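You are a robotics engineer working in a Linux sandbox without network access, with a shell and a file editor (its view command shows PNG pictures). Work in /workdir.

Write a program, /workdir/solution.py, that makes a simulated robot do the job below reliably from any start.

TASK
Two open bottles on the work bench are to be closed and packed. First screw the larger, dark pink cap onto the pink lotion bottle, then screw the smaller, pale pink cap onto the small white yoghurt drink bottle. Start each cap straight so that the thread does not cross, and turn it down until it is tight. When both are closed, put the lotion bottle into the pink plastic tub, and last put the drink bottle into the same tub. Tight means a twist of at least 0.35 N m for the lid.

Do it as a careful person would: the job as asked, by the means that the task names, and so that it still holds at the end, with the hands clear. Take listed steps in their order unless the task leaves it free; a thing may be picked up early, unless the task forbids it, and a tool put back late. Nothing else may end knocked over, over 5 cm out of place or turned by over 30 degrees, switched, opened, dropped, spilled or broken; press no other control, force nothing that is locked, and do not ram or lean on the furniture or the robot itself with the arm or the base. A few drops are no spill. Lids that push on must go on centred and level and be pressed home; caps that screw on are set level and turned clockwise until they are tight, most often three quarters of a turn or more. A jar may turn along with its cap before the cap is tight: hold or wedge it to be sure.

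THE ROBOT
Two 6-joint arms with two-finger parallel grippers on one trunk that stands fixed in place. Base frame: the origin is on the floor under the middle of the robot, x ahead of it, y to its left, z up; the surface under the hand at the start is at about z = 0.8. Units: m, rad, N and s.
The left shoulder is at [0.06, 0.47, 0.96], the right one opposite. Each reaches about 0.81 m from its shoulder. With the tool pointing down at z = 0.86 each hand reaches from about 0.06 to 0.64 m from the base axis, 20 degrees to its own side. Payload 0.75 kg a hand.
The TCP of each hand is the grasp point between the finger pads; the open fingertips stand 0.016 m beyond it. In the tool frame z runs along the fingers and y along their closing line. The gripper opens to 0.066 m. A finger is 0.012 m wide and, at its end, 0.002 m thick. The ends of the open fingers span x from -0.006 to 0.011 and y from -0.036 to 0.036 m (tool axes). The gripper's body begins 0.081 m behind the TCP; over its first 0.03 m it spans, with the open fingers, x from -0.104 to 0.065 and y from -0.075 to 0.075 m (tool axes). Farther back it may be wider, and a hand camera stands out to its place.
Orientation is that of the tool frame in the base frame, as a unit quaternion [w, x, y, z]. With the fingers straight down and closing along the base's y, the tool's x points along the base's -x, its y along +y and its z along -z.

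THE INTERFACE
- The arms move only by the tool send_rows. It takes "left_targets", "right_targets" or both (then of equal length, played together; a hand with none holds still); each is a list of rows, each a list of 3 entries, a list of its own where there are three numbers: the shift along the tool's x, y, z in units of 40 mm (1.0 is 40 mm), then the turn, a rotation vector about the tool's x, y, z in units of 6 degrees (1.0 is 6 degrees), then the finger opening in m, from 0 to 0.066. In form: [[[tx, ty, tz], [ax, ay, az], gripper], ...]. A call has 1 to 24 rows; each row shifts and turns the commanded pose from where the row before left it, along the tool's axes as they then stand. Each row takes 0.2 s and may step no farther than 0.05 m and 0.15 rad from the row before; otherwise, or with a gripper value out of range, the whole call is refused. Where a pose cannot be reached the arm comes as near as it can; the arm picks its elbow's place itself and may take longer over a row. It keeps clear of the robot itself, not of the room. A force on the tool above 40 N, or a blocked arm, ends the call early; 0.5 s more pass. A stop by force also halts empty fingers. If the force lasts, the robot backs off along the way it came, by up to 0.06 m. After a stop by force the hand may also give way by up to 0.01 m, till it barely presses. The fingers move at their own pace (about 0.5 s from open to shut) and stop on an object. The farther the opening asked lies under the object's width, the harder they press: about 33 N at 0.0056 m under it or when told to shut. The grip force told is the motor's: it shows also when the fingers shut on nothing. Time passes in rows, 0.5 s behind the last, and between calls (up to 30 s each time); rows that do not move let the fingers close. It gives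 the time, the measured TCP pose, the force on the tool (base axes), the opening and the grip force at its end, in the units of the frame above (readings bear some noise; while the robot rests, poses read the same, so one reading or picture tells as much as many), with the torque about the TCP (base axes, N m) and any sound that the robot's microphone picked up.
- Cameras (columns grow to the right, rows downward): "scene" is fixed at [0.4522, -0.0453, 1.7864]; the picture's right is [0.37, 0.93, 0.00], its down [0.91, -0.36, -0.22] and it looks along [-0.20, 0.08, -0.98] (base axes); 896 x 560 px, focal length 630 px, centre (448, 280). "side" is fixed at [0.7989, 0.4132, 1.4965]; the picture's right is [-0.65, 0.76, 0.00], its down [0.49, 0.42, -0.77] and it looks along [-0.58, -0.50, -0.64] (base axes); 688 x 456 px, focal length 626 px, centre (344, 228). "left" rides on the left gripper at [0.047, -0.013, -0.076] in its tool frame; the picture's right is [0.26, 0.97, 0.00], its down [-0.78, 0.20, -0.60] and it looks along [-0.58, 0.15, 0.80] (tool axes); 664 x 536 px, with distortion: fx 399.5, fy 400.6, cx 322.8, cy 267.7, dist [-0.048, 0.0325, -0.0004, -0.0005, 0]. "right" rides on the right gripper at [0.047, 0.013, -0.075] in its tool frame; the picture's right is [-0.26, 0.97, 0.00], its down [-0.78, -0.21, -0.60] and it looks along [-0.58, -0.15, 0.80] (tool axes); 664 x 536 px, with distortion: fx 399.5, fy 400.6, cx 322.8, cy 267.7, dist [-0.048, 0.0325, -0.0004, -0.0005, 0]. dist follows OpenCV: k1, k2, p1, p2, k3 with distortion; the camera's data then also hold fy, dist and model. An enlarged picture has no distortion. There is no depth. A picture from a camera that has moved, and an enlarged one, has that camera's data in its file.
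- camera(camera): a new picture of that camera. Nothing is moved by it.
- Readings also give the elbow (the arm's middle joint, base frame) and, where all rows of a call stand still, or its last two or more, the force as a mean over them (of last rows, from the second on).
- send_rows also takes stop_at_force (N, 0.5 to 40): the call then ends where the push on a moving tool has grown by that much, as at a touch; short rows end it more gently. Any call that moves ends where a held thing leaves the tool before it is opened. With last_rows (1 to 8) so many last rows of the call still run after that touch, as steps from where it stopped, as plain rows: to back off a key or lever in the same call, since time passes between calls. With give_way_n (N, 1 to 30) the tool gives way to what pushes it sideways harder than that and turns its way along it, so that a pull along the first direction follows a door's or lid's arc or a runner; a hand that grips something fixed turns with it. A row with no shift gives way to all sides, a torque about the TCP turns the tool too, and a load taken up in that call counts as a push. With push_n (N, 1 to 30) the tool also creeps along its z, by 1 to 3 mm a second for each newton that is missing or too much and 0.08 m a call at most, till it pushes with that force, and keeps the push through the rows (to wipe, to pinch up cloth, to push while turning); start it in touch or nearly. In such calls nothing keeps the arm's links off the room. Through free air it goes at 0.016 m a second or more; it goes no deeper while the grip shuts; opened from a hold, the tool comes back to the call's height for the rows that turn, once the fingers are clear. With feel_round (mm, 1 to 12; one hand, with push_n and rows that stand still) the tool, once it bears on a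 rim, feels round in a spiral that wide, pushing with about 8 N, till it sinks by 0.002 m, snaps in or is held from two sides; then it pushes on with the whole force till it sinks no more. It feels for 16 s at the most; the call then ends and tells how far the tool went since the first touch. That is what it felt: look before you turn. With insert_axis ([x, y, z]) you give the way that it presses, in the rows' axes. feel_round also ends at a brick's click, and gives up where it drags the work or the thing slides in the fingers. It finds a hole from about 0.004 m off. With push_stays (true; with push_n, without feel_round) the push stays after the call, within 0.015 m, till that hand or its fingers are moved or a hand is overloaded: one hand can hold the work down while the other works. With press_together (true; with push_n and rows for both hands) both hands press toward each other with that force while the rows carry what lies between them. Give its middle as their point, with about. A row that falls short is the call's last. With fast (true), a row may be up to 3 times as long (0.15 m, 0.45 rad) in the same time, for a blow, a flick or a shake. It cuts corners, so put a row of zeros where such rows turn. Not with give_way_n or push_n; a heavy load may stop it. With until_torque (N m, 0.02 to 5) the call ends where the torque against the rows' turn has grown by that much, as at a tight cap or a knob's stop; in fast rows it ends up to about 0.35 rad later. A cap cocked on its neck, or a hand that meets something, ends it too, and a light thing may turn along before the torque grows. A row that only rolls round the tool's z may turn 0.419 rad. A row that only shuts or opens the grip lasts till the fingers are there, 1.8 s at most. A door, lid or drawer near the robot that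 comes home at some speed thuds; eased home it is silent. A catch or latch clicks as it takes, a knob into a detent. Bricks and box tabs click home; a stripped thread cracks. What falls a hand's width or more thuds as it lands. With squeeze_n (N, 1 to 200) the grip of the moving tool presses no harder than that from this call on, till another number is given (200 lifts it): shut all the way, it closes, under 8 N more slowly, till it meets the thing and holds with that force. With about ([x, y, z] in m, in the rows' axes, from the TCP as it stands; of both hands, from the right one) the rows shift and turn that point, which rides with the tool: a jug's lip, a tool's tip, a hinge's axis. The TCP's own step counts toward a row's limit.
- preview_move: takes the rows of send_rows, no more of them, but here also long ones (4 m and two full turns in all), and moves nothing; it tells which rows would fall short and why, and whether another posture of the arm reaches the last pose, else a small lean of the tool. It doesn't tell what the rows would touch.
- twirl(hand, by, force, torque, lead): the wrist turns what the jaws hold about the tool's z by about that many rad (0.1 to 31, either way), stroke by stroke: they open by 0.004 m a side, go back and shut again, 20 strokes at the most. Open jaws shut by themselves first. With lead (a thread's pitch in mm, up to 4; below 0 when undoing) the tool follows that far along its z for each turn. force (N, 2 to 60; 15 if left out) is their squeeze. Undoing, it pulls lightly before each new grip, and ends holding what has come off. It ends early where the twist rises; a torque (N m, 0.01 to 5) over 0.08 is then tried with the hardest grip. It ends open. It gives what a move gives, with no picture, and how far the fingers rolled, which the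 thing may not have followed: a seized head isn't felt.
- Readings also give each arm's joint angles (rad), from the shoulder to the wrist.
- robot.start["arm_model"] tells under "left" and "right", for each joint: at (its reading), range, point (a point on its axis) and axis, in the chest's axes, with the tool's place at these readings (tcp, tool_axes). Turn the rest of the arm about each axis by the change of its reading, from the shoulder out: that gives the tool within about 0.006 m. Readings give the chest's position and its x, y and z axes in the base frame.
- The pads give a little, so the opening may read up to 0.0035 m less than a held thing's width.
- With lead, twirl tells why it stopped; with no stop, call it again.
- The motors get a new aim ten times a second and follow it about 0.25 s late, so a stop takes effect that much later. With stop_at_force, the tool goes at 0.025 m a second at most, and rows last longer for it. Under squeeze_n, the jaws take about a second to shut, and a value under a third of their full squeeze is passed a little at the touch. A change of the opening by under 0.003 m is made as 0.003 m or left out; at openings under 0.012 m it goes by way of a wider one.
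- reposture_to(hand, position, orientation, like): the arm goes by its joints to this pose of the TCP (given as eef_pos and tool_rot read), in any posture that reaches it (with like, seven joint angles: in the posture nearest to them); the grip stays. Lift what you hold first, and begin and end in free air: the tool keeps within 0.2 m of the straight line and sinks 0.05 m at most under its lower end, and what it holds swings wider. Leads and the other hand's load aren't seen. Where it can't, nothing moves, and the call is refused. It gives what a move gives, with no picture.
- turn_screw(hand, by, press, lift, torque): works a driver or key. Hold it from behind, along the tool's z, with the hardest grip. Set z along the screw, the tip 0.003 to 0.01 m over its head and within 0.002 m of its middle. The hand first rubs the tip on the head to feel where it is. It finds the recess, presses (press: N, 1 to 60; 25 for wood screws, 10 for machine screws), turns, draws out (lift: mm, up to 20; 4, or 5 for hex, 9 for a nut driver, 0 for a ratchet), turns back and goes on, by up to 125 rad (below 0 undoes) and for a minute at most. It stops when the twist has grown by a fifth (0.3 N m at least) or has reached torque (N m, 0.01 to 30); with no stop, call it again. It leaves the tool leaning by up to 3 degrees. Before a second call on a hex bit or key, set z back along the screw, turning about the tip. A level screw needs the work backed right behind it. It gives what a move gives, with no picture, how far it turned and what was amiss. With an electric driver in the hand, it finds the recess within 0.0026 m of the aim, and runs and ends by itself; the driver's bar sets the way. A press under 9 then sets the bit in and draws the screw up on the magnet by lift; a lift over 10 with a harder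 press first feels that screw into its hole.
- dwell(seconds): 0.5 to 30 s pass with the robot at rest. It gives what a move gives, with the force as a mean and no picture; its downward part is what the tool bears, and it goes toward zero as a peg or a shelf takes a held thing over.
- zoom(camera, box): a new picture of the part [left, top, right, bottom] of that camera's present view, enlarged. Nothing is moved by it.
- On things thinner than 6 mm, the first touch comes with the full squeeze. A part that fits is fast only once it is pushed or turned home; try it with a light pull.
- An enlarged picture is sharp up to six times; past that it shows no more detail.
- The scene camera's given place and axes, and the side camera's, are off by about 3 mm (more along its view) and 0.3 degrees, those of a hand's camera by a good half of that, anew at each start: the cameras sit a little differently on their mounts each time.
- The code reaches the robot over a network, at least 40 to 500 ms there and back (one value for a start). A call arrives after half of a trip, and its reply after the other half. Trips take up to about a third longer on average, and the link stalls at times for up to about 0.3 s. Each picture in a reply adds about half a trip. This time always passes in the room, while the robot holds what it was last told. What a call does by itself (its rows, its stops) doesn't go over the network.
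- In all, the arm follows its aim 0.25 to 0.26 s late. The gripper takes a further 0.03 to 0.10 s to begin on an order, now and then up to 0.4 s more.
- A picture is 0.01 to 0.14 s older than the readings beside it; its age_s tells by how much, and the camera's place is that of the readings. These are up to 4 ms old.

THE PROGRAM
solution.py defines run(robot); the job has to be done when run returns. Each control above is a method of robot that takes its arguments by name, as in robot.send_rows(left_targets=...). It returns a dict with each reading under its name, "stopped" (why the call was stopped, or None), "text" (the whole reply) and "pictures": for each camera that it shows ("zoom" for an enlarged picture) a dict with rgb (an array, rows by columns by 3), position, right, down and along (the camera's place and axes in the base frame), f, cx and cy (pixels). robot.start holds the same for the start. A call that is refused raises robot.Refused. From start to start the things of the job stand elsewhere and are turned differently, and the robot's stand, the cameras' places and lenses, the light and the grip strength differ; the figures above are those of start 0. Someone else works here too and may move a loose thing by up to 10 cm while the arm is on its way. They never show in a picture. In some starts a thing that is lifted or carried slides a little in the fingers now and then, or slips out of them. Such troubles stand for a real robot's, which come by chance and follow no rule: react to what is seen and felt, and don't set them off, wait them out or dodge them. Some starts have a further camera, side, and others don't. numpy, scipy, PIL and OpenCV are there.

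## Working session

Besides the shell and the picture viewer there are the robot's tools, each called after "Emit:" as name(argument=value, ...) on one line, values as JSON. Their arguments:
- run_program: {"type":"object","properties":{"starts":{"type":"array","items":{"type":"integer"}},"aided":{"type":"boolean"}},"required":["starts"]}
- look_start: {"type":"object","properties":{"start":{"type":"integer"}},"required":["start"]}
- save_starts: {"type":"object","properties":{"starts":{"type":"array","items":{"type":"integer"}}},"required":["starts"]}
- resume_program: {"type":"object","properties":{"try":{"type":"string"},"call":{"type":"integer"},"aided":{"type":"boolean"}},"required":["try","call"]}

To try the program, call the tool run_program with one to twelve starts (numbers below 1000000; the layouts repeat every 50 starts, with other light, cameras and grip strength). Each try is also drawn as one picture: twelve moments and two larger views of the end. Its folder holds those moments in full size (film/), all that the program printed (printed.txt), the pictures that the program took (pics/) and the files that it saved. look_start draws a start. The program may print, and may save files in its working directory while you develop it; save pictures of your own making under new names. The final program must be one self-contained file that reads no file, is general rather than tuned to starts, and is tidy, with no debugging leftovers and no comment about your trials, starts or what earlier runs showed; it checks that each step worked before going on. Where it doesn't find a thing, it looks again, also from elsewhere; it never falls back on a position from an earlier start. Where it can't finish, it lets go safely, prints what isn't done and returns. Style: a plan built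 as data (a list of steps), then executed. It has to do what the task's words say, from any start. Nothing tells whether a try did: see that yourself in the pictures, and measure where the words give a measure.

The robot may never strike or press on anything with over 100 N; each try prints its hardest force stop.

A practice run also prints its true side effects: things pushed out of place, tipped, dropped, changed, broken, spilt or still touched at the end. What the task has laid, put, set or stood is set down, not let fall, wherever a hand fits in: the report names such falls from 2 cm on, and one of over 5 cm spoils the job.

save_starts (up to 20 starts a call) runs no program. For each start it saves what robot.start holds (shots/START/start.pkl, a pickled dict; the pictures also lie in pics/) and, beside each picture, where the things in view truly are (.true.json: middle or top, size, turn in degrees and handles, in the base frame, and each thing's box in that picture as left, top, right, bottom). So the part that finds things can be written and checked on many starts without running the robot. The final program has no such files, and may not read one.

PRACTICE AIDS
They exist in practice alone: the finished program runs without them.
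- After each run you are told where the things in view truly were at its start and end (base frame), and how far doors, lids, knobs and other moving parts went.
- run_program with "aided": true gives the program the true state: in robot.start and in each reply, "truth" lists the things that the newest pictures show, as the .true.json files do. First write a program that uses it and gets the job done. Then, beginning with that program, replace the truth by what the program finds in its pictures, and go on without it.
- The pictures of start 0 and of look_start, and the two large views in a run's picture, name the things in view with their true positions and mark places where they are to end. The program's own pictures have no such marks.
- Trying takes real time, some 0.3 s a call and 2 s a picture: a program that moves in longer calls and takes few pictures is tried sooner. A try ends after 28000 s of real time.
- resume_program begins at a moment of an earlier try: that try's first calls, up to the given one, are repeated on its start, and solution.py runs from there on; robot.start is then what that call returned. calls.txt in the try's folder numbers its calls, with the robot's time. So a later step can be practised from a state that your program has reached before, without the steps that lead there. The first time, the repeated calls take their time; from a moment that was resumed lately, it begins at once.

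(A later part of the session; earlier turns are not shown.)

```bash
cd /workdir && ls -la && cat kin.py && cat lib.py
```

```text
total 92
drwxr-xr-x  8 agent agent  4096 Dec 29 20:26 .
drwxr-xr-x 22 root  root   4096 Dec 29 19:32 ..
drwxr-xr-x  2 agent agent  4096 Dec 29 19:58 __pycache__
-rw-r--r--  1 agent agent  1627 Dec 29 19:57 kin.py
-rw-r--r--  1 agent agent  2971 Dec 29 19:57 lib.py
-rw-r--r--  1 agent agent   748 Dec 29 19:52 mont.py
drwxr-xr-x  2 agent agent  4096 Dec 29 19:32 pics
-rw-r--r--  1 agent agent  1882 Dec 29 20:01 rect.py
drwxr-xr-x  9 agent agent  4096 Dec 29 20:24 runs
drwxr-xr-x 52 agent agent  4096 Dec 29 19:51 shots
-rw-r--r--  1 agent agent   509 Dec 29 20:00 show.py
-rw-r--r--  1 agent agent   578 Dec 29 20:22 solution.py
drwxr-xr-x  3 agent agent  4096 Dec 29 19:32 start0
-rw-r--r--  1 agent agent   862 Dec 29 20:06 t1.py
-rw-r--r--  1 agent agent  2344 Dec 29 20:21 t2.py
-rw-r--r--  1 agent agent  3678 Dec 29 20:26 t3.py
-rw-r--r--  1 agent agent  1176 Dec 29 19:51 tab.py
-rw-r--r--  1 agent agent  1034 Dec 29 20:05 truthlib.py
drwxr-xr-x  2 agent agent  4096 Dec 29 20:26 v
-rw-r--r--  1 agent agent 13311 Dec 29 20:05 vis.py
import numpy as np
from scipy.spatial.transform import Rotation as Rot
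SIDE={'left':1.0,'right':-1.0}
UP=np.array([0,0,1.0])
def rot(v): return Rot.from_rotvec(v).as_matrix()
def rotvec(R): return Rot.from_matrix(R).as_rotvec()
def unit(v): v=np.asarray(v,float); return v/np.linalg.norm(v)
def rx(a): c,s=np.cos(a),np.sin(a); return np.array([[1,0,0],[0,c,-s],[0,s,c]])
def ry(a): c,s=np.cos(a),np.sin(a); return np.array([[c,0,s],[0,1,0],[-s,0,c]])
def rz(a): c,s=np.cos(a),np.sin(a); return np.array([[c,-s,0],[s,c,0],[0,0,1]])
def shoulder(h): return np.array([0.06,0.47*SIDE[h],0.96])
UPPER,BEND,FORE,HAND=0.30585,0.19595,0.3,0.1998
LO=np.array([-3.054,-1.815,0.035,-3.054,-1.832,-3.054]); HI=np.array([3.054,1.221,3.106,3.054,2.199,3.054])
def fk(h,q):
    s=-SIDE[h]
    W=rz(s*q[0]); elbow=shoulder(h)+W@ry(q[1]+BEND)@UP*UPPER
    F=W@ry(q[1]+q[2]); wrist=elbow+F@UP*FORE
    R=F@rz(s*q[3])@ry(q[4])@rz(s*q[5])
    return wrist+R@UP*HAND,R,elbow,wrist
def ik(h,p,R,sign=1):
    s=-SIDE[h]
    d=p-R[:,2]*HAND-shoulder(h); L=np.linalg.norm(d)
    if L>UPPER+FORE-1e-4 or L<0.1: return None
    az=np.arctan2(d[1],d[0]); a=np.arctan2(np.hypot(d[0],d[1]),d[2])
    a1=a-np.arccos((L*L+UPPER**2-FORE**2)/(2*L*UPPER)); a2=a+np.arccos((L*L+FORE**2-UPPER**2)/(2*L*FORE))
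    M=(rz(az)@ry(a2)).T@R
    q4=sign*np.arccos(np.clip(M[2,2],-1,1))
    q3=np.arctan2(sign*M[1,2],sign*M[0,2]); q5=np.arctan2(sign*M[2,1],-sign*M[2,0])
    return np.array([s*az,a1-BEND,a2-a1+BEND,s*q3,q4,s*q5])
def tool(az,lean,roll=0.0):
    "lean: 0 = straight down, pi/2 = level, pointing along azimuth az"
    return rz(az)@ry(np.pi-lean)@rz(roll)
import numpy as np, pickle, json, os, sys
from kin import *
np.set_printoptions(precision=4,suppress=True,linewidth=200)
def quat(R): x,y,z,w=Rot.from_matrix(R).as_quat(); return [w,x,y,z]
class Bot:
    def __init__(s,robot):
        s.r=robot; s.last=robot.start if 'left_eef_pos' in robot.start else robot.dwell(seconds=0.5)
        s.grip={h:0.066 if s.last[h+'_grip_force']<2 else 0.0 for h in SIDE}; s.log=[]; s.truth=robot.start.get('truth')
    def take(s,r):
        if 'left_eef_pos' in r: s.last=r
        if r.get('truth'): s.truth=r['truth']
        if r.get('stopped'): print('STOP',r['stopped'])
        return r
    def pose(s,h):
        q=s.last[h+'_tool_rot']; return np.array(s.last[h+'_eef_pos']), Rot.from_quat([q[1],q[2],q[3],q[0]]).as_matrix()
    def q(s,h): return np.array(s.last[h+'_joint angles'])[[0,1,3,4,5,6]]
    def send(s,h,rows,**k):
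        for i in range(0,len(rows),24):
            r=s.take(s.r.send_rows(**{h+'_targets':rows[i:i+24]},**k))
            if r['stopped']: break
        return r
    def follow(s,h,poses,p0=None,**k):
        p,R=p0 or s.pose(h); rows=[]
        for p1,R1 in poses:
            rows.append([(R.T@(p1-p)/0.04).tolist(),(np.degrees(rotvec(R.T@R1))/6).tolist(),s.grip[h]]); p,R=p1,R1
        return s.send(h,rows,**k)
    def line(s,h,p1,R1=None,step=0.025,turn=0.1,**k):
        p,R=s.pose(h); p1=np.array(p1,float); R1=R if R1 is None else R1; w=rotvec(R.T@R1)
        n=max(1,int(np.ceil(max(np.linalg.norm(p1-p)/step,np.linalg.norm(w)/turn))))
        return s.follow(h,[(p+(p1-p)*i/n,R@rot(w*i/n)) for i in range(1,n+1)],**k)
    def goto(s,h,p1,R1,n=2,**k):
        for i in range(n): r=s.line(h,p1,R1,**k)
        return r
    def joints(s,h,q1,step=0.07):
        q0=s.q(h); n=int(np.ceil(np.abs(q1-q0)@[1,1,1,0.5,0.7,0.7]/step))+1
        P=[fk(h,q0+(q1-q0)*i/n)[:2] for i in range(n+1)]
        return s.follow(h,P[1:],p0=P[0])
    def setgrip(s,h,w,n=1,**k):
        s.grip[h]=w; return s.send(h,[[[0,0,0],[0,0,0],w]]*n,**k)
    def rec(s,r,name,tag):
        pic=r['pictures'][name]; s.take(r)
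        s.log.append(dict(tag=tag,pic=pic,truth=r.get('truth'),read={k:v for k,v in s.last.items() if k not in('pictures','truth','text','arm_model')}))
        return pic
    def cam(s,c,tag=''): return s.rec(s.r.camera(camera=c),c,tag+':'+c)
    def zoom(s,c,P,half,tag=''):
        pic=s.fixed[c]; d=np.array(P)-pic['position']; z=d@pic['along']
        u=pic['cx']+pic['f']*(d@pic['right'])/z; v=pic['cy']+pic['f']*(d@pic['down'])/z; k=pic['f']*half/z
        H,W=pic['rgb'].shape[:2]
        b=[int(max(0,u-k)),int(max(0,v-k)),int(min(W,u+k)),int(min(H,v+k))]
        if b[2]-b[0]<8 or b[3]-b[1]<8: return None
        return s.rec(s.r.zoom(camera=c,box=b),'zoom',tag+':'+c)
    def save(s): pickle.dump(s.log,open('log.pkl','wb'))
    def thing(s,name,h=None):
        for t in s.truth:
            if t['name']==name and 'centre' in t and (h is None or abs(t['size'][2]-h)<0.004): return t
```

```bash
cd /workdir && cat vis.py && cat truthlib.py && cat solution.py && cat mont.py show.py
```

```text
import numpy as np, cv2
from kin import *
BENCH=0.8
def units(v): return v/np.linalg.norm(v,axis=-1,keepdims=True)
def sample(img,uv):
    "bilinear samples of an image at pixel places (..., 2)"
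    flat=uv.reshape(-1,2).astype(np.float32); n=len(flat); pad=(-n)%256
    flat=np.pad(flat,((0,pad),(0,0))).reshape(-1,256,2)
    out=cv2.remap(img,flat,None,cv2.INTER_LINEAR,borderMode=cv2.BORDER_REPLICATE)
    return out.reshape((-1,)+img.shape[2:])[:n].reshape(uv.shape[:-1]+img.shape[2:])
FIGURE,PINK,SHADE,BRIGHT=range(4)
class View:
    def __init__(s,pic,half=0.5):
        s.p=np.array(pic['position'],float)
        s.R=Rot.from_matrix(np.array([pic['right'],pic['down'],pic['along']]).T).as_matrix()
        s.f=np.array([pic['f'],pic.get('fy',pic['f'])]); s.c=np.array([pic['cx'],pic['cy']])-half
        s.dist=np.array(pic.get('dist',np.zeros(5)),float)
        s.rgb=pic['rgb']; s.size=np.array(s.rgb.shape[1::-1])
        im=cv2.GaussianBlur(s.rgb.astype(np.float32),(0,0),0.7)
        small=cv2.blur(im,(5,5))[::4,::4].reshape(-1,3)+1
        rg,bg=small[:,0]/small[:,1],small[:,2]/small[:,1]
        woody=(rg>1.0)&(rg<1.4)&(bg>0.6)&(bg<0.9)&(small[:,1]>80)
        s.wood=np.median(small[woody],0) if woody.sum()>30 else np.array([200.,170,130])
        r,g,b=np.moveaxis(im/s.wood.astype(np.float32),-1,0)
        s.chan=np.stack([(b-g)*3,(r+b-2*g)*1.3,(r+g+b)/3,(r+g+b)/3],-1)
        s.dark=((np.maximum(r,b*0.8)<0.42)&(r<1.25*g)).astype(np.float32)
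        s.mask=np.zeros(s.rgb.shape[:2],np.float32)
    def project(s,P):
        c=(P-s.p)@s.R; z=np.maximum(c[...,2:],1e-3); xy=np.clip(c[...,:2]/z,-1.6,1.6)
        if s.dist.any():
            k1,k2,p1,p2,k3=s.dist; x,y=xy[...,0],xy[...,1]; r2=x*x+y*y; k=1+r2*(k1+r2*(k2+r2*k3))
            xy=np.stack([x*k+2*p1*x*y+p2*(r2+2*x*x),y*k+p1*(r2+2*y*y)+2*p2*x*y],-1)
        elif True: xy=c[...,:2]/z
        return xy*s.f+s.c
    def inside(s,uv,m=2): return ((uv>m)&(uv<s.size-1-m)).all(-1)
def arc(r,z,rad,a0,a1,n=8):
    return [(r+rad*np.cos(a),z+rad*np.sin(a)) for a in np.radians(np.linspace(a0,a1,n))]
class Lathe:
    "Round shape in mm: outline from foot to top, and rings (r, z, channel, sign) at which the colour changes."
    def __init__(s,outline,rings,smooth=0.0):
        o=np.array(outline,float)/1000; s.height=o[:,1].max(); s.radius=o[:,0].max(); s.outline=o
        L=np.r_[0,np.cumsum(np.linalg.norm(np.diff(o,axis=0),axis=1))]; t=np.linspace(0,L[-1],int(L[-1]/0.0003))
        s.prof=np.stack([np.interp(t,L,o[:,0]),np.interp(t,L,o[:,1])],1)
        d=np.gradient(cv2.GaussianBlur(s.prof,(1,0),0,sigmaY=1.5,borderType=cv2.BORDER_REPLICATE) if False else s.prof,axis=0)
        s.nrm=units(np.stack([d[:,1],-d[:,0]],1))
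        s.rings=[(r/1000,z/1000,c,k) for r,z,c,k in rings]
    def solid(s,P,grow=0.0):
        z=P[...,2]
        return (z>-grow)&(z<s.height+grow)&(np.hypot(P[...,0],P[...,1])<np.interp(z,s.outline[:,1],s.outline[:,0])+grow)
    def edges(s,C):
        "points, plane normals, channel and sign of the edges seen from C (own frame)"
        rho,az=np.hypot(C[0],C[1]),np.arctan2(C[1],C[0])
        (r,z),(nr,nz)=s.prof.T,s.nrm.T
        g0=nr*r+nz*(z-C[2]); g1=nr*rho
        i=np.flatnonzero(np.abs(g0)<0.999*np.abs(g1)); ph=np.arccos(g0[i]/g1[i])
        i=np.r_[i,i].astype(float); ph=np.r_[ph,-ph]
        round_=np.linspace(-np.pi,np.pi,120,endpoint=False)
        G=g0[:,None]-g1[:,None]*np.cos(round_)
        a,b=np.nonzero(G[:-1]*G[1:]<0)
        i=np.r_[i,a+G[a,b]/(G[a,b]-G[a+1,b])]; ph=np.r_[ph,round_[b]]+az
        r,z,nr,nz=(np.interp(i,np.arange(len(r)),v) for v in (r,z,nr,nz))
        X=[np.stack([r*np.cos(ph),r*np.sin(ph),z],1)]; N=[np.stack([nr*np.cos(ph),nr*np.sin(ph),nz],1)]
        K=[np.tile([FIGURE,-1,0],(len(i),1))]
        for j,(r,z,c,k) in enumerate(s.rings):
            e=np.stack([np.cos(round_),np.sin(round_),0*round_],1); x=r*e+[0,0,z]
            n=np.cross(x-C,np.cross(UP,e)); n*=np.sign(n[:,2:])
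            near=e@unit([C[0],C[1],0])*rho>r+0.1*rho*0
            if c==FIGURE:
                n*=np.sign((n*e).sum(1))[:,None]; sel=~near if (z>s.height/2)==(C[2]>z) else near
            else: sel=e@unit([C[0],C[1],0])*rho>r+0.15*(rho-r) if rho>r else near
            X.append(x[sel]); N.append(n[sel]); K.append(np.tile([c,k,j+1],(sel.sum(),1)))
        X,N,K=np.vstack(X),units(np.vstack(N)),np.vstack(K)
        ray=units(C-X); t=np.geomspace(0.0015,0.13,26)
        P=X[:,None]+ray[:,None]*t[:,None]
        keep=~s.solid(P,-0.0004).any(1)
        back=X[:,None]-ray[:,None]*t[:,None]+0.0007*N[:,None]
        own=s.solid(back).any(1)&(K[:,0]==FIGURE)
        K[own,0]=SHADE; K[own,1]=0
        keep&=~(own&(K[:,2]==0))
        return X[keep],N[keep],K[keep]
LOTION=Lathe(arc(21,4,4,-90,0)+[(25,17.9),(25.25,18),(25.25,68),(25,68.1),(25,77),(24.7,80),(23.8,83),(22.2,85.8),(20,88.3),(17.5,91),(16.2,93.5),(18.6,93.9),(18.9,95),(18.6,96.2),(16,96.4),(16,116)],
  [(16,116,FIGURE,-1),(14.7,116,BRIGHT,-1),(25.25,68,PINK,-1),(25.25,64.5,PINK,1),(25.25,21.5,PINK,-1),(25.25,18,PINK,1),(16,96.3,PINK,-1),(18.8,94.2,PINK,1)])
DRINK=Lathe(arc(19,4,4,-90,0)+[(23.3,5),(23.3,22),(22.8,27),(21.6,33),(20.7,38),(20.6,42),(21.4,48),(22.7,55),(23.3,60),(23.3,68.5),(22.8,69),(22.2,72),(20.3,77),(15.2,88),(14.2,90.5),(14,92),(14,103)],
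  [(14,103,FIGURE,-1),(14,103,BRIGHT,-1),(23.3,68.7,PINK,-1),(23.3,5,PINK,1)])
BIGCAP=Lathe([(19,0),(19,18.5)]+arc(17.8,18.8,1.2,0,90),[(19,0,FIGURE,-1),(18.7,19.6,BRIGHT,1)])
SMALLCAP=Lathe([(16.8,0),(16.8,1),(16.4,1.5)]+arc(14.2,7.8,2.2,0,90),[(16.8,0,FIGURE,-1),(15.8,9.3,BRIGHT,1)])
class Tub:
    height=0.152; top=np.array([0.0925,0.0575]); foot=np.array([0.0775,0.0425]); corner=0.021; wall=0.003; radius=0.1
    def half(s,z): return s.foot+(s.top-s.foot)*(np.asarray(z)[...,None]/s.height)
    def outside(s,P):
        d=np.abs(P[...,:2])-s.half(P[...,2])+s.corner
        return np.linalg.norm(np.maximum(d,0),axis=-1)+np.minimum(d.max(-1),0)-s.corner
    def solid(s,P,grow=0.0):
        d=s.outside(P); return (P[...,2]>0)&(P[...,2]<s.height+grow)&(d<grow)
    def loop(s,z,inset=0.0):
        h=s.half(z)-s.corner; X,N=[],[]
        for k,sg in enumerate(np.array([(1,1),(-1,1),(-1,-1),(1,-1)])):
            a=(k+np.linspace(0,1,9))*np.pi/2; e=np.stack([np.cos(a),np.sin(a)],1)
            pts=h*sg+e*(s.corner-inset); nxt=h*sg*([-1,1] if k%2==0 else [1,-1])+e[-1]*(s.corner-inset)
            m=36 if k%2==0 else 20
            X+=[pts,np.linspace(pts[-1],nxt,m)[1:-1]]; N+=[e,np.tile(e[-1],(m-2,1))]
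        X,N=np.vstack(X),np.vstack(N)
        return np.c_[X,np.full(len(X),z)],np.c_[N,np.zeros(len(N))]
    def edges(s,C):
        top,e=s.loop(s.height); foot,_=s.loop(0.002); up=top-foot
        face=units(np.cross(np.cross(UP,e),up)); face*=np.sign((face*e).sum(1))[:,None]
        front=((C-top)*face).sum(1)>0
        def plane(x,out):
            n=units(np.cross(x-C,np.cross(UP,e))); return n*np.sign((n*out).sum(1))[:,None]
        nt=plane(top,e+0.0*UP); nf=plane(foot,face-UP)
        X,N,K=[top[~front],foot[front]],[nt[~front],nf[front]],[np.tile([FIGURE,-1,0],((~front).sum(),1)),np.tile([FIGURE,-1,1],(front.sum(),1))]
        inner,_=s.loop(s.height,s.wall)
        X.append(inner[front]); N.append(plane(inner,e)[front]); K.append(np.tile([BRIGHT,1,2],(front.sum(),1)))
        for i in np.flatnonzero(front!=np.roll(front,1)):
            x=foot[i]+np.linspace(0.1,0.9,24)[:,None]*up[i]; n=unit(np.cross(top[i]-C,up[i])); n*=np.sign(n@e[i])
            X.append(x); N.append(np.tile(n,(24,1))); K.append(np.tile([FIGURE,-1,3],(24,1)))
        return np.vstack(X),np.vstack(N),np.vstack(K)
TUB=Tub()
class Thing:
    def __init__(s,shape,p,R=None,name=''): s.shape=shape; s.p=np.array(p,float); s.R=np.eye(3) if R is None else R; s.name=name
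    def hides(s,X,C):
        mid=s.p+s.R[:,2]*s.shape.height/2; d=C-X; L=np.linalg.norm(d,axis=1,keepdims=True); d=d/L
        size=np.hypot(s.shape.radius,s.shape.height/2)+0.002
        t=np.clip(((mid-X)*d).sum(1)[:,None]+np.linspace(-size,size,40),0.002,L)
        return s.shape.solid((X[:,None]+d[:,None]*t[...,None]-s.p)@s.R,0.001).any(1)
def outline(view,thing,others=(),gap=3.0):
    X,N,K=thing.shape.edges((view.p-thing.p)@thing.R)
    X,N=X@thing.R.T+thing.p,N@thing.R.T
    uv=view.project(X)
    _,i=np.unique(np.c_[np.floor(uv/gap),K[:,2]],axis=0,return_index=True)
    X,N,K,uv=X[i],N[i],K[i],uv[i]; total=len(X)
    keep=view.inside(uv)
    for o in others:
        if o is not thing: keep&=~o.hides(X,view.p)
    X,N,K,uv=X[keep],N[keep],K[keep],uv[keep]
    T=np.cross(N,units(X-view.p)); t=units(view.project(X+1e-4*T)-uv); n=t[:,::-1]*[1,-1]
    scale=((view.project(X+1e-4*N)-uv)*n).sum(1)/1e-4
    return dict(X=X,N=N,K=K,uv=uv,n=n*np.sign(scale)[:,None],scale=np.abs(scale),total=total)
def measure(view,o,reach):
    "distance along each normal to the likeliest edge, and its strength"
    k=np.arange(-np.ceil(2.5*reach)-2,np.ceil(2.5*reach)+2.1,0.5); uv,n,K=o['uv'],o['n'],o['K']
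    line=uv[:,None]+n[:,None]*k[:,None]; t=(n[:,::-1]*[1,-1])[:,None]
    v=sum(sample(view.chan,line+j*t) for j in (-1.5,0,1.5))/3
    v=np.take_along_axis(v,K[:,0,None,None],2)[...,0]
    g=v[:,4:]-v[:,:-4]; k=k[2:-2]
    g=np.where(K[:,1:2]==0,np.abs(g),g*K[:,1:2])
    bad=np.maximum(sample(view.dark,line),sample(view.mask,line))+~view.inside(line,0)
    bad=cv2.dilate(bad.astype(np.float32),np.ones((1,11),np.uint8))[:,2:-2]>0.3
    peak=(g[:,1:-1]>=g[:,:-2])&(g[:,1:-1]>g[:,2:])&~bad[:,1:-1]
    score=peak*np.clip(g[:,1:-1],0,None)*np.exp(-0.5*(k[1:-1]/reach)**2)
    i=score.argmax(1)+1; r=np.arange(len(i)); a,b,c=g[r,i-1],g[r,i],g[r,i+1]
    d=k[i]+0.25*(a-c)/np.minimum(a-2*b+c,-1e-6)
    found=score.max(1)>0
    return np.where(found,d,0),np.where(found,b,0),~bad[:,len(k)//2]
def shift(view,os_,reach,step=2):
    "the shift in the picture at which the outlines meet the most edges"
    ch=cv2.GaussianBlur(view.chan,(0,0),0.8*step)
    gx,gy=(cv2.Sobel(ch,cv2.CV_32F,*d)*step/3 for d in ((1,0),(0,1)))
    ok=1-cv2.dilate(np.maximum(view.dark,view.mask),np.ones((7,7),np.uint8))
    uv,n,K=(np.vstack([o[k] for o in os_]) for k in ('uv','n','K'))
    m=int(reach//step); d=np.arange(-m,m+1)*step; S=np.zeros((len(d),len(d)),np.float32); pad=m*step+1
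    gx,gy=(np.pad(g*ok[...,None],((pad,pad),(pad,pad),(0,0))) for g in (gx,gy))
    for (u,v),(a,b),(c,k,_) in zip(np.round(uv).astype(int)+pad,n,K):
        w=np.s_[v-m*step:v+m*step+1:step,u-m*step:u+m*step+1:step,c]
        g=a*gx[w]+b*gy[w]
        S+=np.clip(g*k if k else np.abs(g),-0.05,0.2)
    j,i=np.unravel_index(S.argmax(),S.shape)
    return np.array([d[i],d[j]]),S.max()/len(uv)
def fit(pairs,free,reaches=(6,4,3,2,1.5,1,1),others=(),prior=None):
    "Move the free views and things (each with 6 prior sigmas and a pivot offset) till their outlines lie on the edges."
    bodies=list(free); at={id(b):6*i for i,b in enumerate(bodies)}; n=6*len(bodies)
    piv={id(b):(np.zeros(3) if len(free[b])<2 else free[b][1]) for b in bodies}
    P0={id(b):((prior or {}).get(b) or (b.p.copy(),b.R.copy())) for b in bodies}
    for reach in reaches:
        H=np.zeros((n,n)); g=np.zeros(n); rows=[]
        for view,thing in pairs:
            o=outline(view,thing,others)
            if len(o['X'])<3: rows.append(None); continue
            d,s,seen=measure(view,o,reach); J=np.zeros((len(d),n))
            for b,sg in ((thing,1),(view,-1)):
                if id(b) in at:
                    c=b.p+b.R@piv[id(b)]
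                    J[:,at[id(b)]:at[id(b)]+6]=sg*o['scale'][:,None]*np.c_[o['N'],np.cross(o['X']-c,o['N'])]
            o.update(d=d,s=s,seen=seen,J=J); rows.append(o)
        W=np.zeros(n); e=np.zeros(n)
        for b in bodies:
            i=at[id(b)]; W[i:i+6]=1/np.array(free[b][0])**2; p,R=P0[id(b)]
            e[i:i+6]=np.r_[p+R@piv[id(b)]-b.p-b.R@piv[id(b)],rotvec(R@b.R.T)]
        got=[o for o in rows if o]
        if not got: return rows,None
        J,d,s=(np.concatenate([o[k] for o in got]) for k in ('J','d','s'))
        x=np.zeros(n); sig=0.6*reach+0.3
        for _ in range(5):
            w=np.clip(s/0.15,0,1)**2/(1+((d-J@x)/(0.6*reach))**2)**2/sig**2
            H=J.T@(J*w[:,None])+np.diag(W); x=np.linalg.solve(H,J.T@(w*d)+W*e)
        for b in bodies:
            i=at[id(b)]; c=b.p+b.R@piv[id(b)]; Q=rot(x[i+3:i+6]); b.p=c+x[i:i+3]+Q@(b.p-c); b.R=Q@b.R
    return rows,np.linalg.inv(H)
def aim(view,d,uv):
    "turn the view so that what it shows at uv moves by d"
    a,b=(unit(np.r_[(p-view.c)/view.f,1]) for p in (uv,uv+d))
    view.R=view.R@rot(np.cross(b,a))
def draw(view,rows,k=2,box=None):
    im=cv2.resize(view.rgb[...,::-1],None,fx=k,fy=k,interpolation=cv2.INTER_CUBIC)
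    for o in rows:
        if not o: continue
        for i,uv in enumerate(o['uv']):
            good='d' not in o or (o['s'][i]>0.05 and abs(o['d'][i])<1.2)
            col=(0,255,0) if good else ((0,0,255) if o['seen'][i] else (255,128,0))
            cv2.circle(im,tuple((((uv+0.5)*k-0.5)*8).round().astype(int)),6,col,-1,cv2.LINE_AA,3)
    if box is not None:
        pts=np.vstack([o['uv'] for o in rows if o])*k; c=(pts.min(0)+pts.max(0))/2; h=max(np.ptp(pts,axis=0).max()/2+10*k,30*k)
        im=cv2.getRectSubPix(im,(int(2*h),int(2*h)),(float(c[0]),float(c[1]))); im=cv2.resize(im,(box,box),interpolation=cv2.INTER_AREA)
    return im
from vis import *
import pickle,json,glob
def things_from(truth):
    out={}
    for t in truth:
        if 'centre' not in t or 'size' not in t:
            if t['name']=='pink strainer tub' and 'top' in t and 'tub' not in out: out['tub']=Thing(TUB,[*t['top'][:2],0.8],rz(np.radians(t['yaw'])),'tub')
            continue
        n={'lotion bottle':'lotion','yoghurt drink':'drink','pink strainer tub':'tub'}.get(t['name'])
        if t['name']=='lid': n='bigcap' if max(t['size'])>0.036 else 'smallcap'
        if n:
            sh=dict(lotion=LOTION,drink=DRINK,tub=TUB,bigcap=BIGCAP,smallcap=SMALLCAP)[n]
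            out[n]=Thing(sh,[*t['centre'][:2],t['foot_top_z'][0]],rz(np.radians(t['yaw'])),n)
    return out
def start(s):
    st=pickle.load(open(f'shots/{s}/start.pkl','rb')); tr=[]
    for f in glob.glob(f'shots/{s}/pics/*.true.json'): tr+=json.load(open(f))['things']
    return st,things_from(tr)
def rpose(r,h):
    q=r[h+'_tool_rot']; return np.array(r[h+'_eef_pos']), Rot.from_quat([q[1],q[2],q[3],q[0]]).as_matrix()
import sys; sys.path.insert(0,'/workdir')
from lib import *
def run(robot):
    b=Bot(robot); b.fixed=robot.start['pictures']; T0=robot.start['truth']
    tub=np.array([t for t in T0 if 'top' in t and 'tub' in t['name']][0]['top'])
    for h in SIDE:
        s=SIDE[h]; b.joints(h,ik(h,np.array([0.33,0.33*s,0.95]),tool(-0.5*s,0,-0.8*s)))
        for w in (0.066,0.056,0.046,0.036,0.02,0.066):
            b.setgrip(h,w); b.cam(h,'w'); print(w,b.last[h+'_width'])
    for c in ('scene','side'): b.zoom(c,tub+[0,0,0.08],0.13,'tub')
    for l in b.log: l['truth']=T0
    b.save()
import pickle,cv2,numpy as np,sys
def mont(ims,cols,w):
    ims=[cv2.resize(i,(w,int(i.shape[0]*w/i.shape[1])),interpolation=cv2.INTER_AREA) for i in ims]
    h=max(i.shape[0] for i in ims)
    ims=[np.pad(i,((0,h-i.shape[0]),(0,0),(0,0))) for i in ims]
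    while len(ims)%cols: ims.append(np.zeros_like(ims[0]))
    return np.vstack([np.hstack(ims[i:i+cols]) for i in range(0,len(ims),cols)])
if __name__=='__main__':
    cam=sys.argv[1]; ss=eval(sys.argv[2]); cols=int(sys.argv[3]); w=int(sys.argv[4])
    ims=[]
    for s in ss:
        im=pickle.load(open(f'shots/{s}/start.pkl','rb'))['pictures'][cam]['rgb'][...,::-1].copy()
        cv2.putText(im,str(s),(10,50),0,1.6,(0,255,0),3); ims.append(im)
    cv2.imwrite('v/m.png',mont(ims,cols,w))
import pickle,sys,cv2,glob,numpy as np
from mont import mont
run=sorted(glob.glob(f'runs/{sys.argv[1]}*'))[0]
log=pickle.load(open(run+'/log.pkl','rb'))
idx=eval(sys.argv[2]) if len(sys.argv)>2 else range(len(log))
ims=[]
for i in idx:
    if i>=len(log): break
    im=log[i]['pic']['rgb'][...,::-1].copy(); cv2.putText(im,f"{i} {log[i]['tag']}",(5,25),0,0.8,(0,255,0),2); ims.append(im)
cv2.imwrite('v/m.png',mont(ims,int(sys.argv[3]) if len(sys.argv)>3 else 3,int(sys.argv[4]) if len(sys.argv)>4 else 660))
```

```bash
cd /workdir && cat t2.py t3.py t1.py && ls start0/pics && cat shots/0/pics/000_scene.true.json | head -c 3500
```

```text
from truthlib import *
from mont import mont
import sys
np.set_printoptions(precision=1,suppress=True,linewidth=200)
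def jac(h,q,c):
    p,R=fk(h,q)[:2]; J=np.zeros((6,6))
    for i in range(6):
        p1,R1=fk(h,q+np.eye(6)[i]*1e-5)[:2]; w=rotvec(R1@R.T)/1e-5; J[:,i]=np.r_[(p1-p)/1e-5+np.cross(w,c-p),w]
    return J
if __name__=='__main__':
  out=[]; ims=[]
  for run in ('006_start41','006_start21','006_start29'):
    log=pickle.load(open(f'runs/{run}/log.pkl','rb')); th=things_from(log[0]['truth']); T=list(th.values())
    H={h:np.diag(1/np.array([.01,.01,.01,.05,.05,.1])**2) for h in SIDE}; G={h:np.zeros(6) for h in SIDE}
    for i,l in enumerate(log):
        h=l['tag'].split(':')[1]
        if h not in SIDE: continue
        v=View(l['pic']); p0,R0=v.p.copy(),v.R.copy(); q=np.array(l['read'][h+'_joint angles'])[[0,1,3,4,5,6]]
        J=jac(h,q,p0); dq=np.linalg.solve(H[h],G[h]); a,A=fk(h,q)[:2]; b,B=fk(h,q+dq)[:2]
        v.p=b+B@A.T@(p0-a); v.R=B@A.T@R0; p1,R1=v.p.copy(),v.R.copy()
        best=None
        for roll in ((0,-0.15,0.15) if not G[h].any() else (0,)):
            Q=rot(B[:,2]*roll); v.p=b+Q@(p1-b); v.R=Q@R1
            os_=[outline(v,t,T) for t in T]
            if sum(len(o['uv']) for o in os_)<30: continue
            d,sc=shift(v,os_,70 if not G[h].any() else 30); aim(v,d,np.vstack([o['uv'] for o in os_]).mean(0))
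            rows,cov=fit([(v,t) for t in T],{v:([.01]*3+[.05]*3,)},(12,8,8,6,4,3,2,1.5,1,1),T)
            g=sum(((o['s']>0.05)&(abs(o['d'])<1.2)).sum() for o in rows if o)/(1+sum(o['seen'].sum() for o in rows if o))
            if best is None or g>best[0]: best=(g,v.p,v.R,rows,cov)
        if best is None: continue
        g,v.p,v.R,rows,cov=best
        e=np.r_[v.p-p1,rotvec(v.R@R1.T)]; W=np.linalg.inv(4*cov+np.diag([.001]*3+[.005]*3)**2)
        if g>0.4: H[h]+=J.T@W@J; G[h]+=J.T@W@(e+J@dq)
        tcp=v.p+v.R@R1.T@(b-p1)
        if run[-2:]=='41' or len(sys.argv)>1: print(i,l['tag'],q,f'innov TCP {(tcp-b)*1000} rot {np.degrees(e[3:])} sd {np.degrees(np.sqrt(np.diag(cov))[3:])} good {g:.2f} dq {np.degrees(dq)}')
        out.append(dict(run=run,i=i,h=h,q=q,p=v.p,R=v.R,p0=p0,R0=R0,cov=cov,g=g,tag=l['tag']))
        if run[-2:]=='41' and i in (9,14,22,29,35,42): ims.append(draw(v,rows))
  pickle.dump(out,open('v/fits.pkl','wb'))
  cv2.imwrite('v/m.png',mont(ims,3,664))
from truthlib import *
from mont import mont
from scipy.spatial import ConvexHull
np.set_printoptions(precision=2,suppress=True,linewidth=200)
# nominal mount
M={}
for h in SIDE:
    P,Rs=[],[]
    for s in range(50):
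        st=pickle.load(open(f'shots/{s}/start.pkl','rb')); c=st['pictures'][h]; p,R=rpose(st,h)
        P.append(R.T@(c['position']-p)); Rs.append(R.T@np.array([c['right'],c['down'],c['along']]).T)
    M[h]=(np.mean(P,0),Rot.from_matrix(Rs).mean().as_matrix()); print(h,M[h][0]*1000,np.std(P,0)*1000,np.round(rotvec(M[h][1]),5).tolist())
def verts(a,side,w):
    zt,xa,xb,yi,yo=a[:5]; b=a[5:13].reshape(4,2)
    V=np.array([[xa,yi,zt],[xa,yo,zt],[xb,yi,zt],[xb,yo,zt]]+[[x,y,-22] for x,y in b])/1000
    V[:,1]=side*(V[:,1]+w/2); return V
EDG={(0,1),(2,3),(0,2),(1,3),(0,4),(1,5),(2,6),(3,7)}
def pts(v,a,w):
    out=[]
    for side in (1,-1):
        V=verts(a,side,w); c=(V-v.p)@v.R; xy=c[:,:2]/c[:,2:]; hv=ConvexHull(xy).vertices
        for i,j in zip(hv,np.roll(hv,-1)):
            if (min(i,j),max(i,j)) not in EDG: continue
            L=np.linalg.norm(xy[i]-xy[j])*400
            if L<8: continue
            t=np.linspace(3/L,1-3/L,int(np.clip(L/4,2,25)))
            n=unit(np.cross(V[i]-v.p,V[j]-v.p)); n*=np.sign(n@(V[i]-V.mean(0)))
            out+=[(side,i,j,tt,*n) for tt in t]
    return np.array(out)
def X_(a,w,o):
    V={s:verts(a,s,w) for s in (1,-1)}
    return np.array([V[s][int(i)]*(1-t)+V[s][int(j)]*t for s,i,j,t in o[:,:4]])
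data=[]; cams={}
for s in range(50):
    st=pickle.load(open(f'shots/{s}/start.pkl','rb'))
    for h in SIDE: data.append(((s,h),st['pictures'][h],0.066))
for s in (12,14):
    for l in pickle.load(open(f'runs/007_start{s}/log.pkl','rb'))[:12]:
        h=l['tag'][2:]; data.append(((s,h),l['pic'],l['read'][h+'_width']))
keys=sorted({d[0] for d in data}); cam={k:[M[k[1]][0].copy(),M[k[1]][1].copy()] for k in keys}
a=np.array([16,7,-3,0,1.5, 15,3,15,17,-16,3,-16,17.]); a0=a.copy()
for it,reach in enumerate((14,10,6,4,2,1.5,1,1)):
    n=13+6*len(keys); H=np.zeros((n,n)); g=np.zeros(n); res=[]; ims=[]
    for k,pic,w in data:
        v=View(pic); v.p,v.R=cam[k]; v.dark[:]=0
        o=pts(v,a,w); X=X_(a,w,o); uv=v.project(X); keep=v.inside(uv,6); o,X,uv=o[keep],X[keep],uv[keep]; N=o[:,4:]
        T=np.cross(N,units(X-v.p)); t=units(v.project(X+1e-4*T)-uv); nn=t[:,::-1]*[1,-1]; sc=((v.project(X+1e-5*N)-uv)*nn).sum(1)/1e-5
        oo=dict(uv=uv,n=nn*np.sign(sc)[:,None],K=np.tile([BRIGHT,1,0],(len(uv),1))); sc=abs(sc)
        d,s_,seen=measure(v,oo,reach); oo.update(d=d,s=s_,seen=seen)
        J=np.zeros((len(d),19))
        for i in range(13): J[:,i]=sc*((X_(a+np.eye(13)[i],w,o)-X)*N).sum(1)
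        J[:,13:]=-sc[:,None]*np.c_[N,np.cross(X-v.p,N)]
        wt=np.clip(s_/0.3,0,1)**2/(1+(d/reach)**2)**2/(0.5*reach+0.3)**2
        idx=np.r_[np.arange(13),13+6*keys.index(k)+np.arange(6)]
        H[np.ix_(idx,idx)]+=J.T@(J*wt[:,None]); g[idx]+=J.T@(wt*d); res.append(d[s_>0.3])
        if k==(12,'left') and len(ims)<6 or k==(3,'right'): ims.append(draw(v,[oo],1))
    H[:13,:13]+=np.eye(13)/4; g[:13]+=(a0-a)/4*0.05
    for j,k in enumerate(keys):
        W=1/np.array([.001]*3+[.002]*3)**2; i=13+6*j; H[i:i+6,i:i+6]+=np.diag(W); g[i:i+6]+=W*np.r_[M[k[1]][0]-cam[k][0],rotvec(M[k[1]][1]@cam[k][1].T)]
    x=np.linalg.solve(H,g); a=a+x[:13]
    for j,k in enumerate(keys): i=13+6*j; cam[k]=[cam[k][0]+x[i:i+3],rot(x[i+3:i+6])@cam[k][1]]
    print(a,np.median(abs(np.concatenate(res))))
D=np.array([np.r_[(cam[k][0]-M[k[1]][0])*1000,np.degrees(rotvec(cam[k][1]@M[k[1]][1].T))] for k in keys]); print(D[::2].mean(0),D[1::2].mean(0),D.std(0),abs(D).max(0))
cv2.imwrite('v/m.png',mont(ims[:6],3,664))
from truthlib import *
from mont import mont
import time
np.set_printoptions(precision=1,suppress=True,linewidth=200)
ims=[]
for s in range(30):
    st,th=start(s); line=''
    for h in ('left','right'):
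        t0=time.time()
        v=View(st['pictures'][h]); p0,R0=v.p.copy(),v.R.copy(); T=list(th.values())
        os_=[outline(v,t,T) for t in T]
        if sum(len(o['uv']) for o in os_)<100: continue
        d,sc=shift(v,os_,60); aim(v,d,np.vstack([o['uv'] for o in os_]).mean(0))
        rows,cov=fit([(v,t) for t in T],{v:([.02]*3+[.1]*3,)},(8,8,6,4,3,2,1.5,1,1),T)
        p,R=rpose(st,h); Q=v.R@R0.T; tcp=v.p+Q@(p-p0)
        line+=f'{h} dTCP {(tcp-p)*1000} rot {np.degrees(rotvec(Q))} sd {np.sqrt(np.diag(cov))[:3]*1000} {time.time()-t0:.1f}s | '
        if s<3: ims.append(draw(v,rows))
    print(s,line)
cv2.imwrite('v/m.png',mont(ims[:2],2,1000))
000_left.json
000_left.png
000_right.json
000_right.png
000_scene.json
000_scene.png
000_side.json
000_side.png
{"time_s": 0.0, "things": [{"name": "lotion bottle", "centre": [0.367, 0.138, 0.858], "size": [0.05, 0.05, 0.116], "yaw": 14.0, "tilt": 0, "foot_top_z": [0.8, 0.916], "box": [520, 300, 560, 340]}, {"name": "yoghurt drink", "centre": [0.375, -0.056, 0.851], "size": [0.046, 0.046, 0.103], "yaw": 66.0, "tilt": 0, "foot_top_z": [0.8, 0.903], "box": [405, 356, 438, 391]}, {"name": "pink strainer tub", "top": [0.534, -0.083, 0.804], "size": [0.155, 0.085], "yaw": 171.0}, {"name": "lid", "centre": [0.3, 0.18, 0.81], "size": [0.038, 0.038, 0.02], "yaw": -90.0, "tilt": 0, "foot_top_z": [0.8, 0.82], "box": [531, 263, 557, 288]}, {"name": "lid", "centre": [0.3, -0.2, 0.805], "size": [0.034, 0.034, 0.01], "yaw": -90.0, "tilt": 0, "foot_top_z": [0.8, 0.81], "box": [308, 361, 330, 376]}, {"name": "pink strainer tub", "centre": [0.534, -0.083, 0.876], "size": [0.185, 0.115, 0.152], "yaw": 171.0, "tilt": 0, "foot_top_z": [0.8, 0.952], "box": [388, 414, 501, 560]}, {"name": "stiff noodle dough bar", "centre": [0.5, 0.31, 0.821], "size":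 [0.085, 0.04, 0.018], "yaw": -86.0, "tilt": 0, "foot_top_z": [0.812, 0.83], "box": [647, 340, 705, 384]}]}
```

View /workdir/start0/pics/000_side.png

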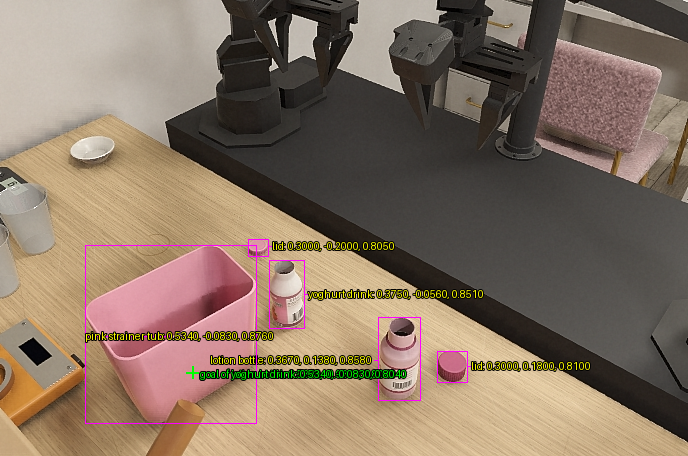

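```bash
cd /workdir && python -c "
import pickle
log=pickle.load(open('runs/006_start41/log.pkl','rb'))
print([(i,l['tag']) for i,l in enumerate(log)])
print({k:(v if k!='rgb' else v.shape) for k,v in log[9]['pic'].items()})
print({k:(v if k!='rgb' else v.shape) for k,v in log[0]['pic'].items()})
print(log[9]['read'])
" && python show.py 006_start41 "[0,5,9,14,19,29]" 3 600
```

```text
[(0, 'all:scene'), (1, 'all:scene'), (2, 'all:side'), (3, 'big:left'), (4, 'big:left'), (5, 'big:left'), (6, 'big:left'), (7, 'big:left'), (8, 'big:left'), (9, 'big:left'), (10, 'lotion:left'), (11, 'lotion:left'), (12, 'lotion:left'), (13, 'lotion:left'), (14, 'lotion:left'), (15, 'lotion:left'), (16, 'tub:left'), (17, 'tub:left'), (18, 'tub:left'), (19, 'level:left'), (20, 'level:left'), (21, 'level:left'), (22, 'level:left'), (23, 'small:right'), (24, 'small:right'), (25, 'small:right'), (26, 'small:right'), (27, 'small:right'), (28, 'small:right'), (29, 'small:right'), (30, 'drink:right'), (31, 'drink:right'), (32, 'drink:right'), (33, 'drink:right'), (34, 'drink:right'), (35, 'drink:right'), (36, 'tub:right'), (37, 'tub:right'), (38, 'tub:right'), (39, 'level:right'), (40, 'level:right'), (41, 'level:right'), (42, 'level:right')]
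{'position': array([0.2578, 0.2556, 0.909 ]), 'right': array([ 0.497 ,  0.8677, -0.0026]), 'down': array([ 0.6938, -0.3956,  0.6019]), 'along': array([ 0.5212, -0.3009, -0.7986]), 'f': 399.5, 'cx': 322.8, 'cy': 267.7, 'fy': 400.6, 'dist': array([-0.048 ,  0.0325, -0.0004, -0.0005,  0.    ]), 'model': 'radial', 'age_s': 0.099, 'rgb': (536, 664, 3)}
{'position': array([0.3773, 0.0831, 1.7934]), 'right': array([-0.2101,  0.9777,  0.    ]), 'down': array([ 0.9739,  0.2093, -0.0876]), 'along': array([-0.0856, -0.0184, -0.9962]), 'f': 682.3, 'cx': 448.0, 'cy': 280.0, 'age_s': 0.091, 'rgb': (560, 896, 3)}
{'stopped': None, 'time_s': 48.4, 'left_eef_pos': [0.3, 0.2313, 0.8338], 'left_tool_rot': [0.002, 0.38, 0.925, -0.002], 'left_force': [0.2, 0.2, 4.5], 'left_moment': [0.11, 0.24, 0.01], 'left_width': 0.0659, 'left_grip_force': 0.0, 'left_joint angles': [0.782, 0.209, 0.0, 2.124, 0.002, 0.803, 0.0], 'left_elbow': [0.1459, 0.3849, 1.2411], 'right_eef_pos': [0.3317, -0.4452, 1.205], 'right_tool_rot': [0.164, -0.049, 0.985, 0.016], 'right_force': [3.7, 0.5, 2.4], 'right_moment': [0.02, 0.07, -0.01], 'right_width': 0.0659, 'right_grip_force': 0.0, 'right_joint angles': [0.073, -0.394, 0.0, 1.503, 0.023, 1.705, -0.017], 'right_elbow': [-0.0001, -0.4742, 1.2599], "left joints allow a turn about the tool's z of": [2.967, -2.967], 'chest position': [0.0001, -0.0, 0.96], 'chest axes': [[1.0, 0.0, 0.0], [0.0, 1.0, 0.0], [0.0, 0.0, 1.0]]}
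```

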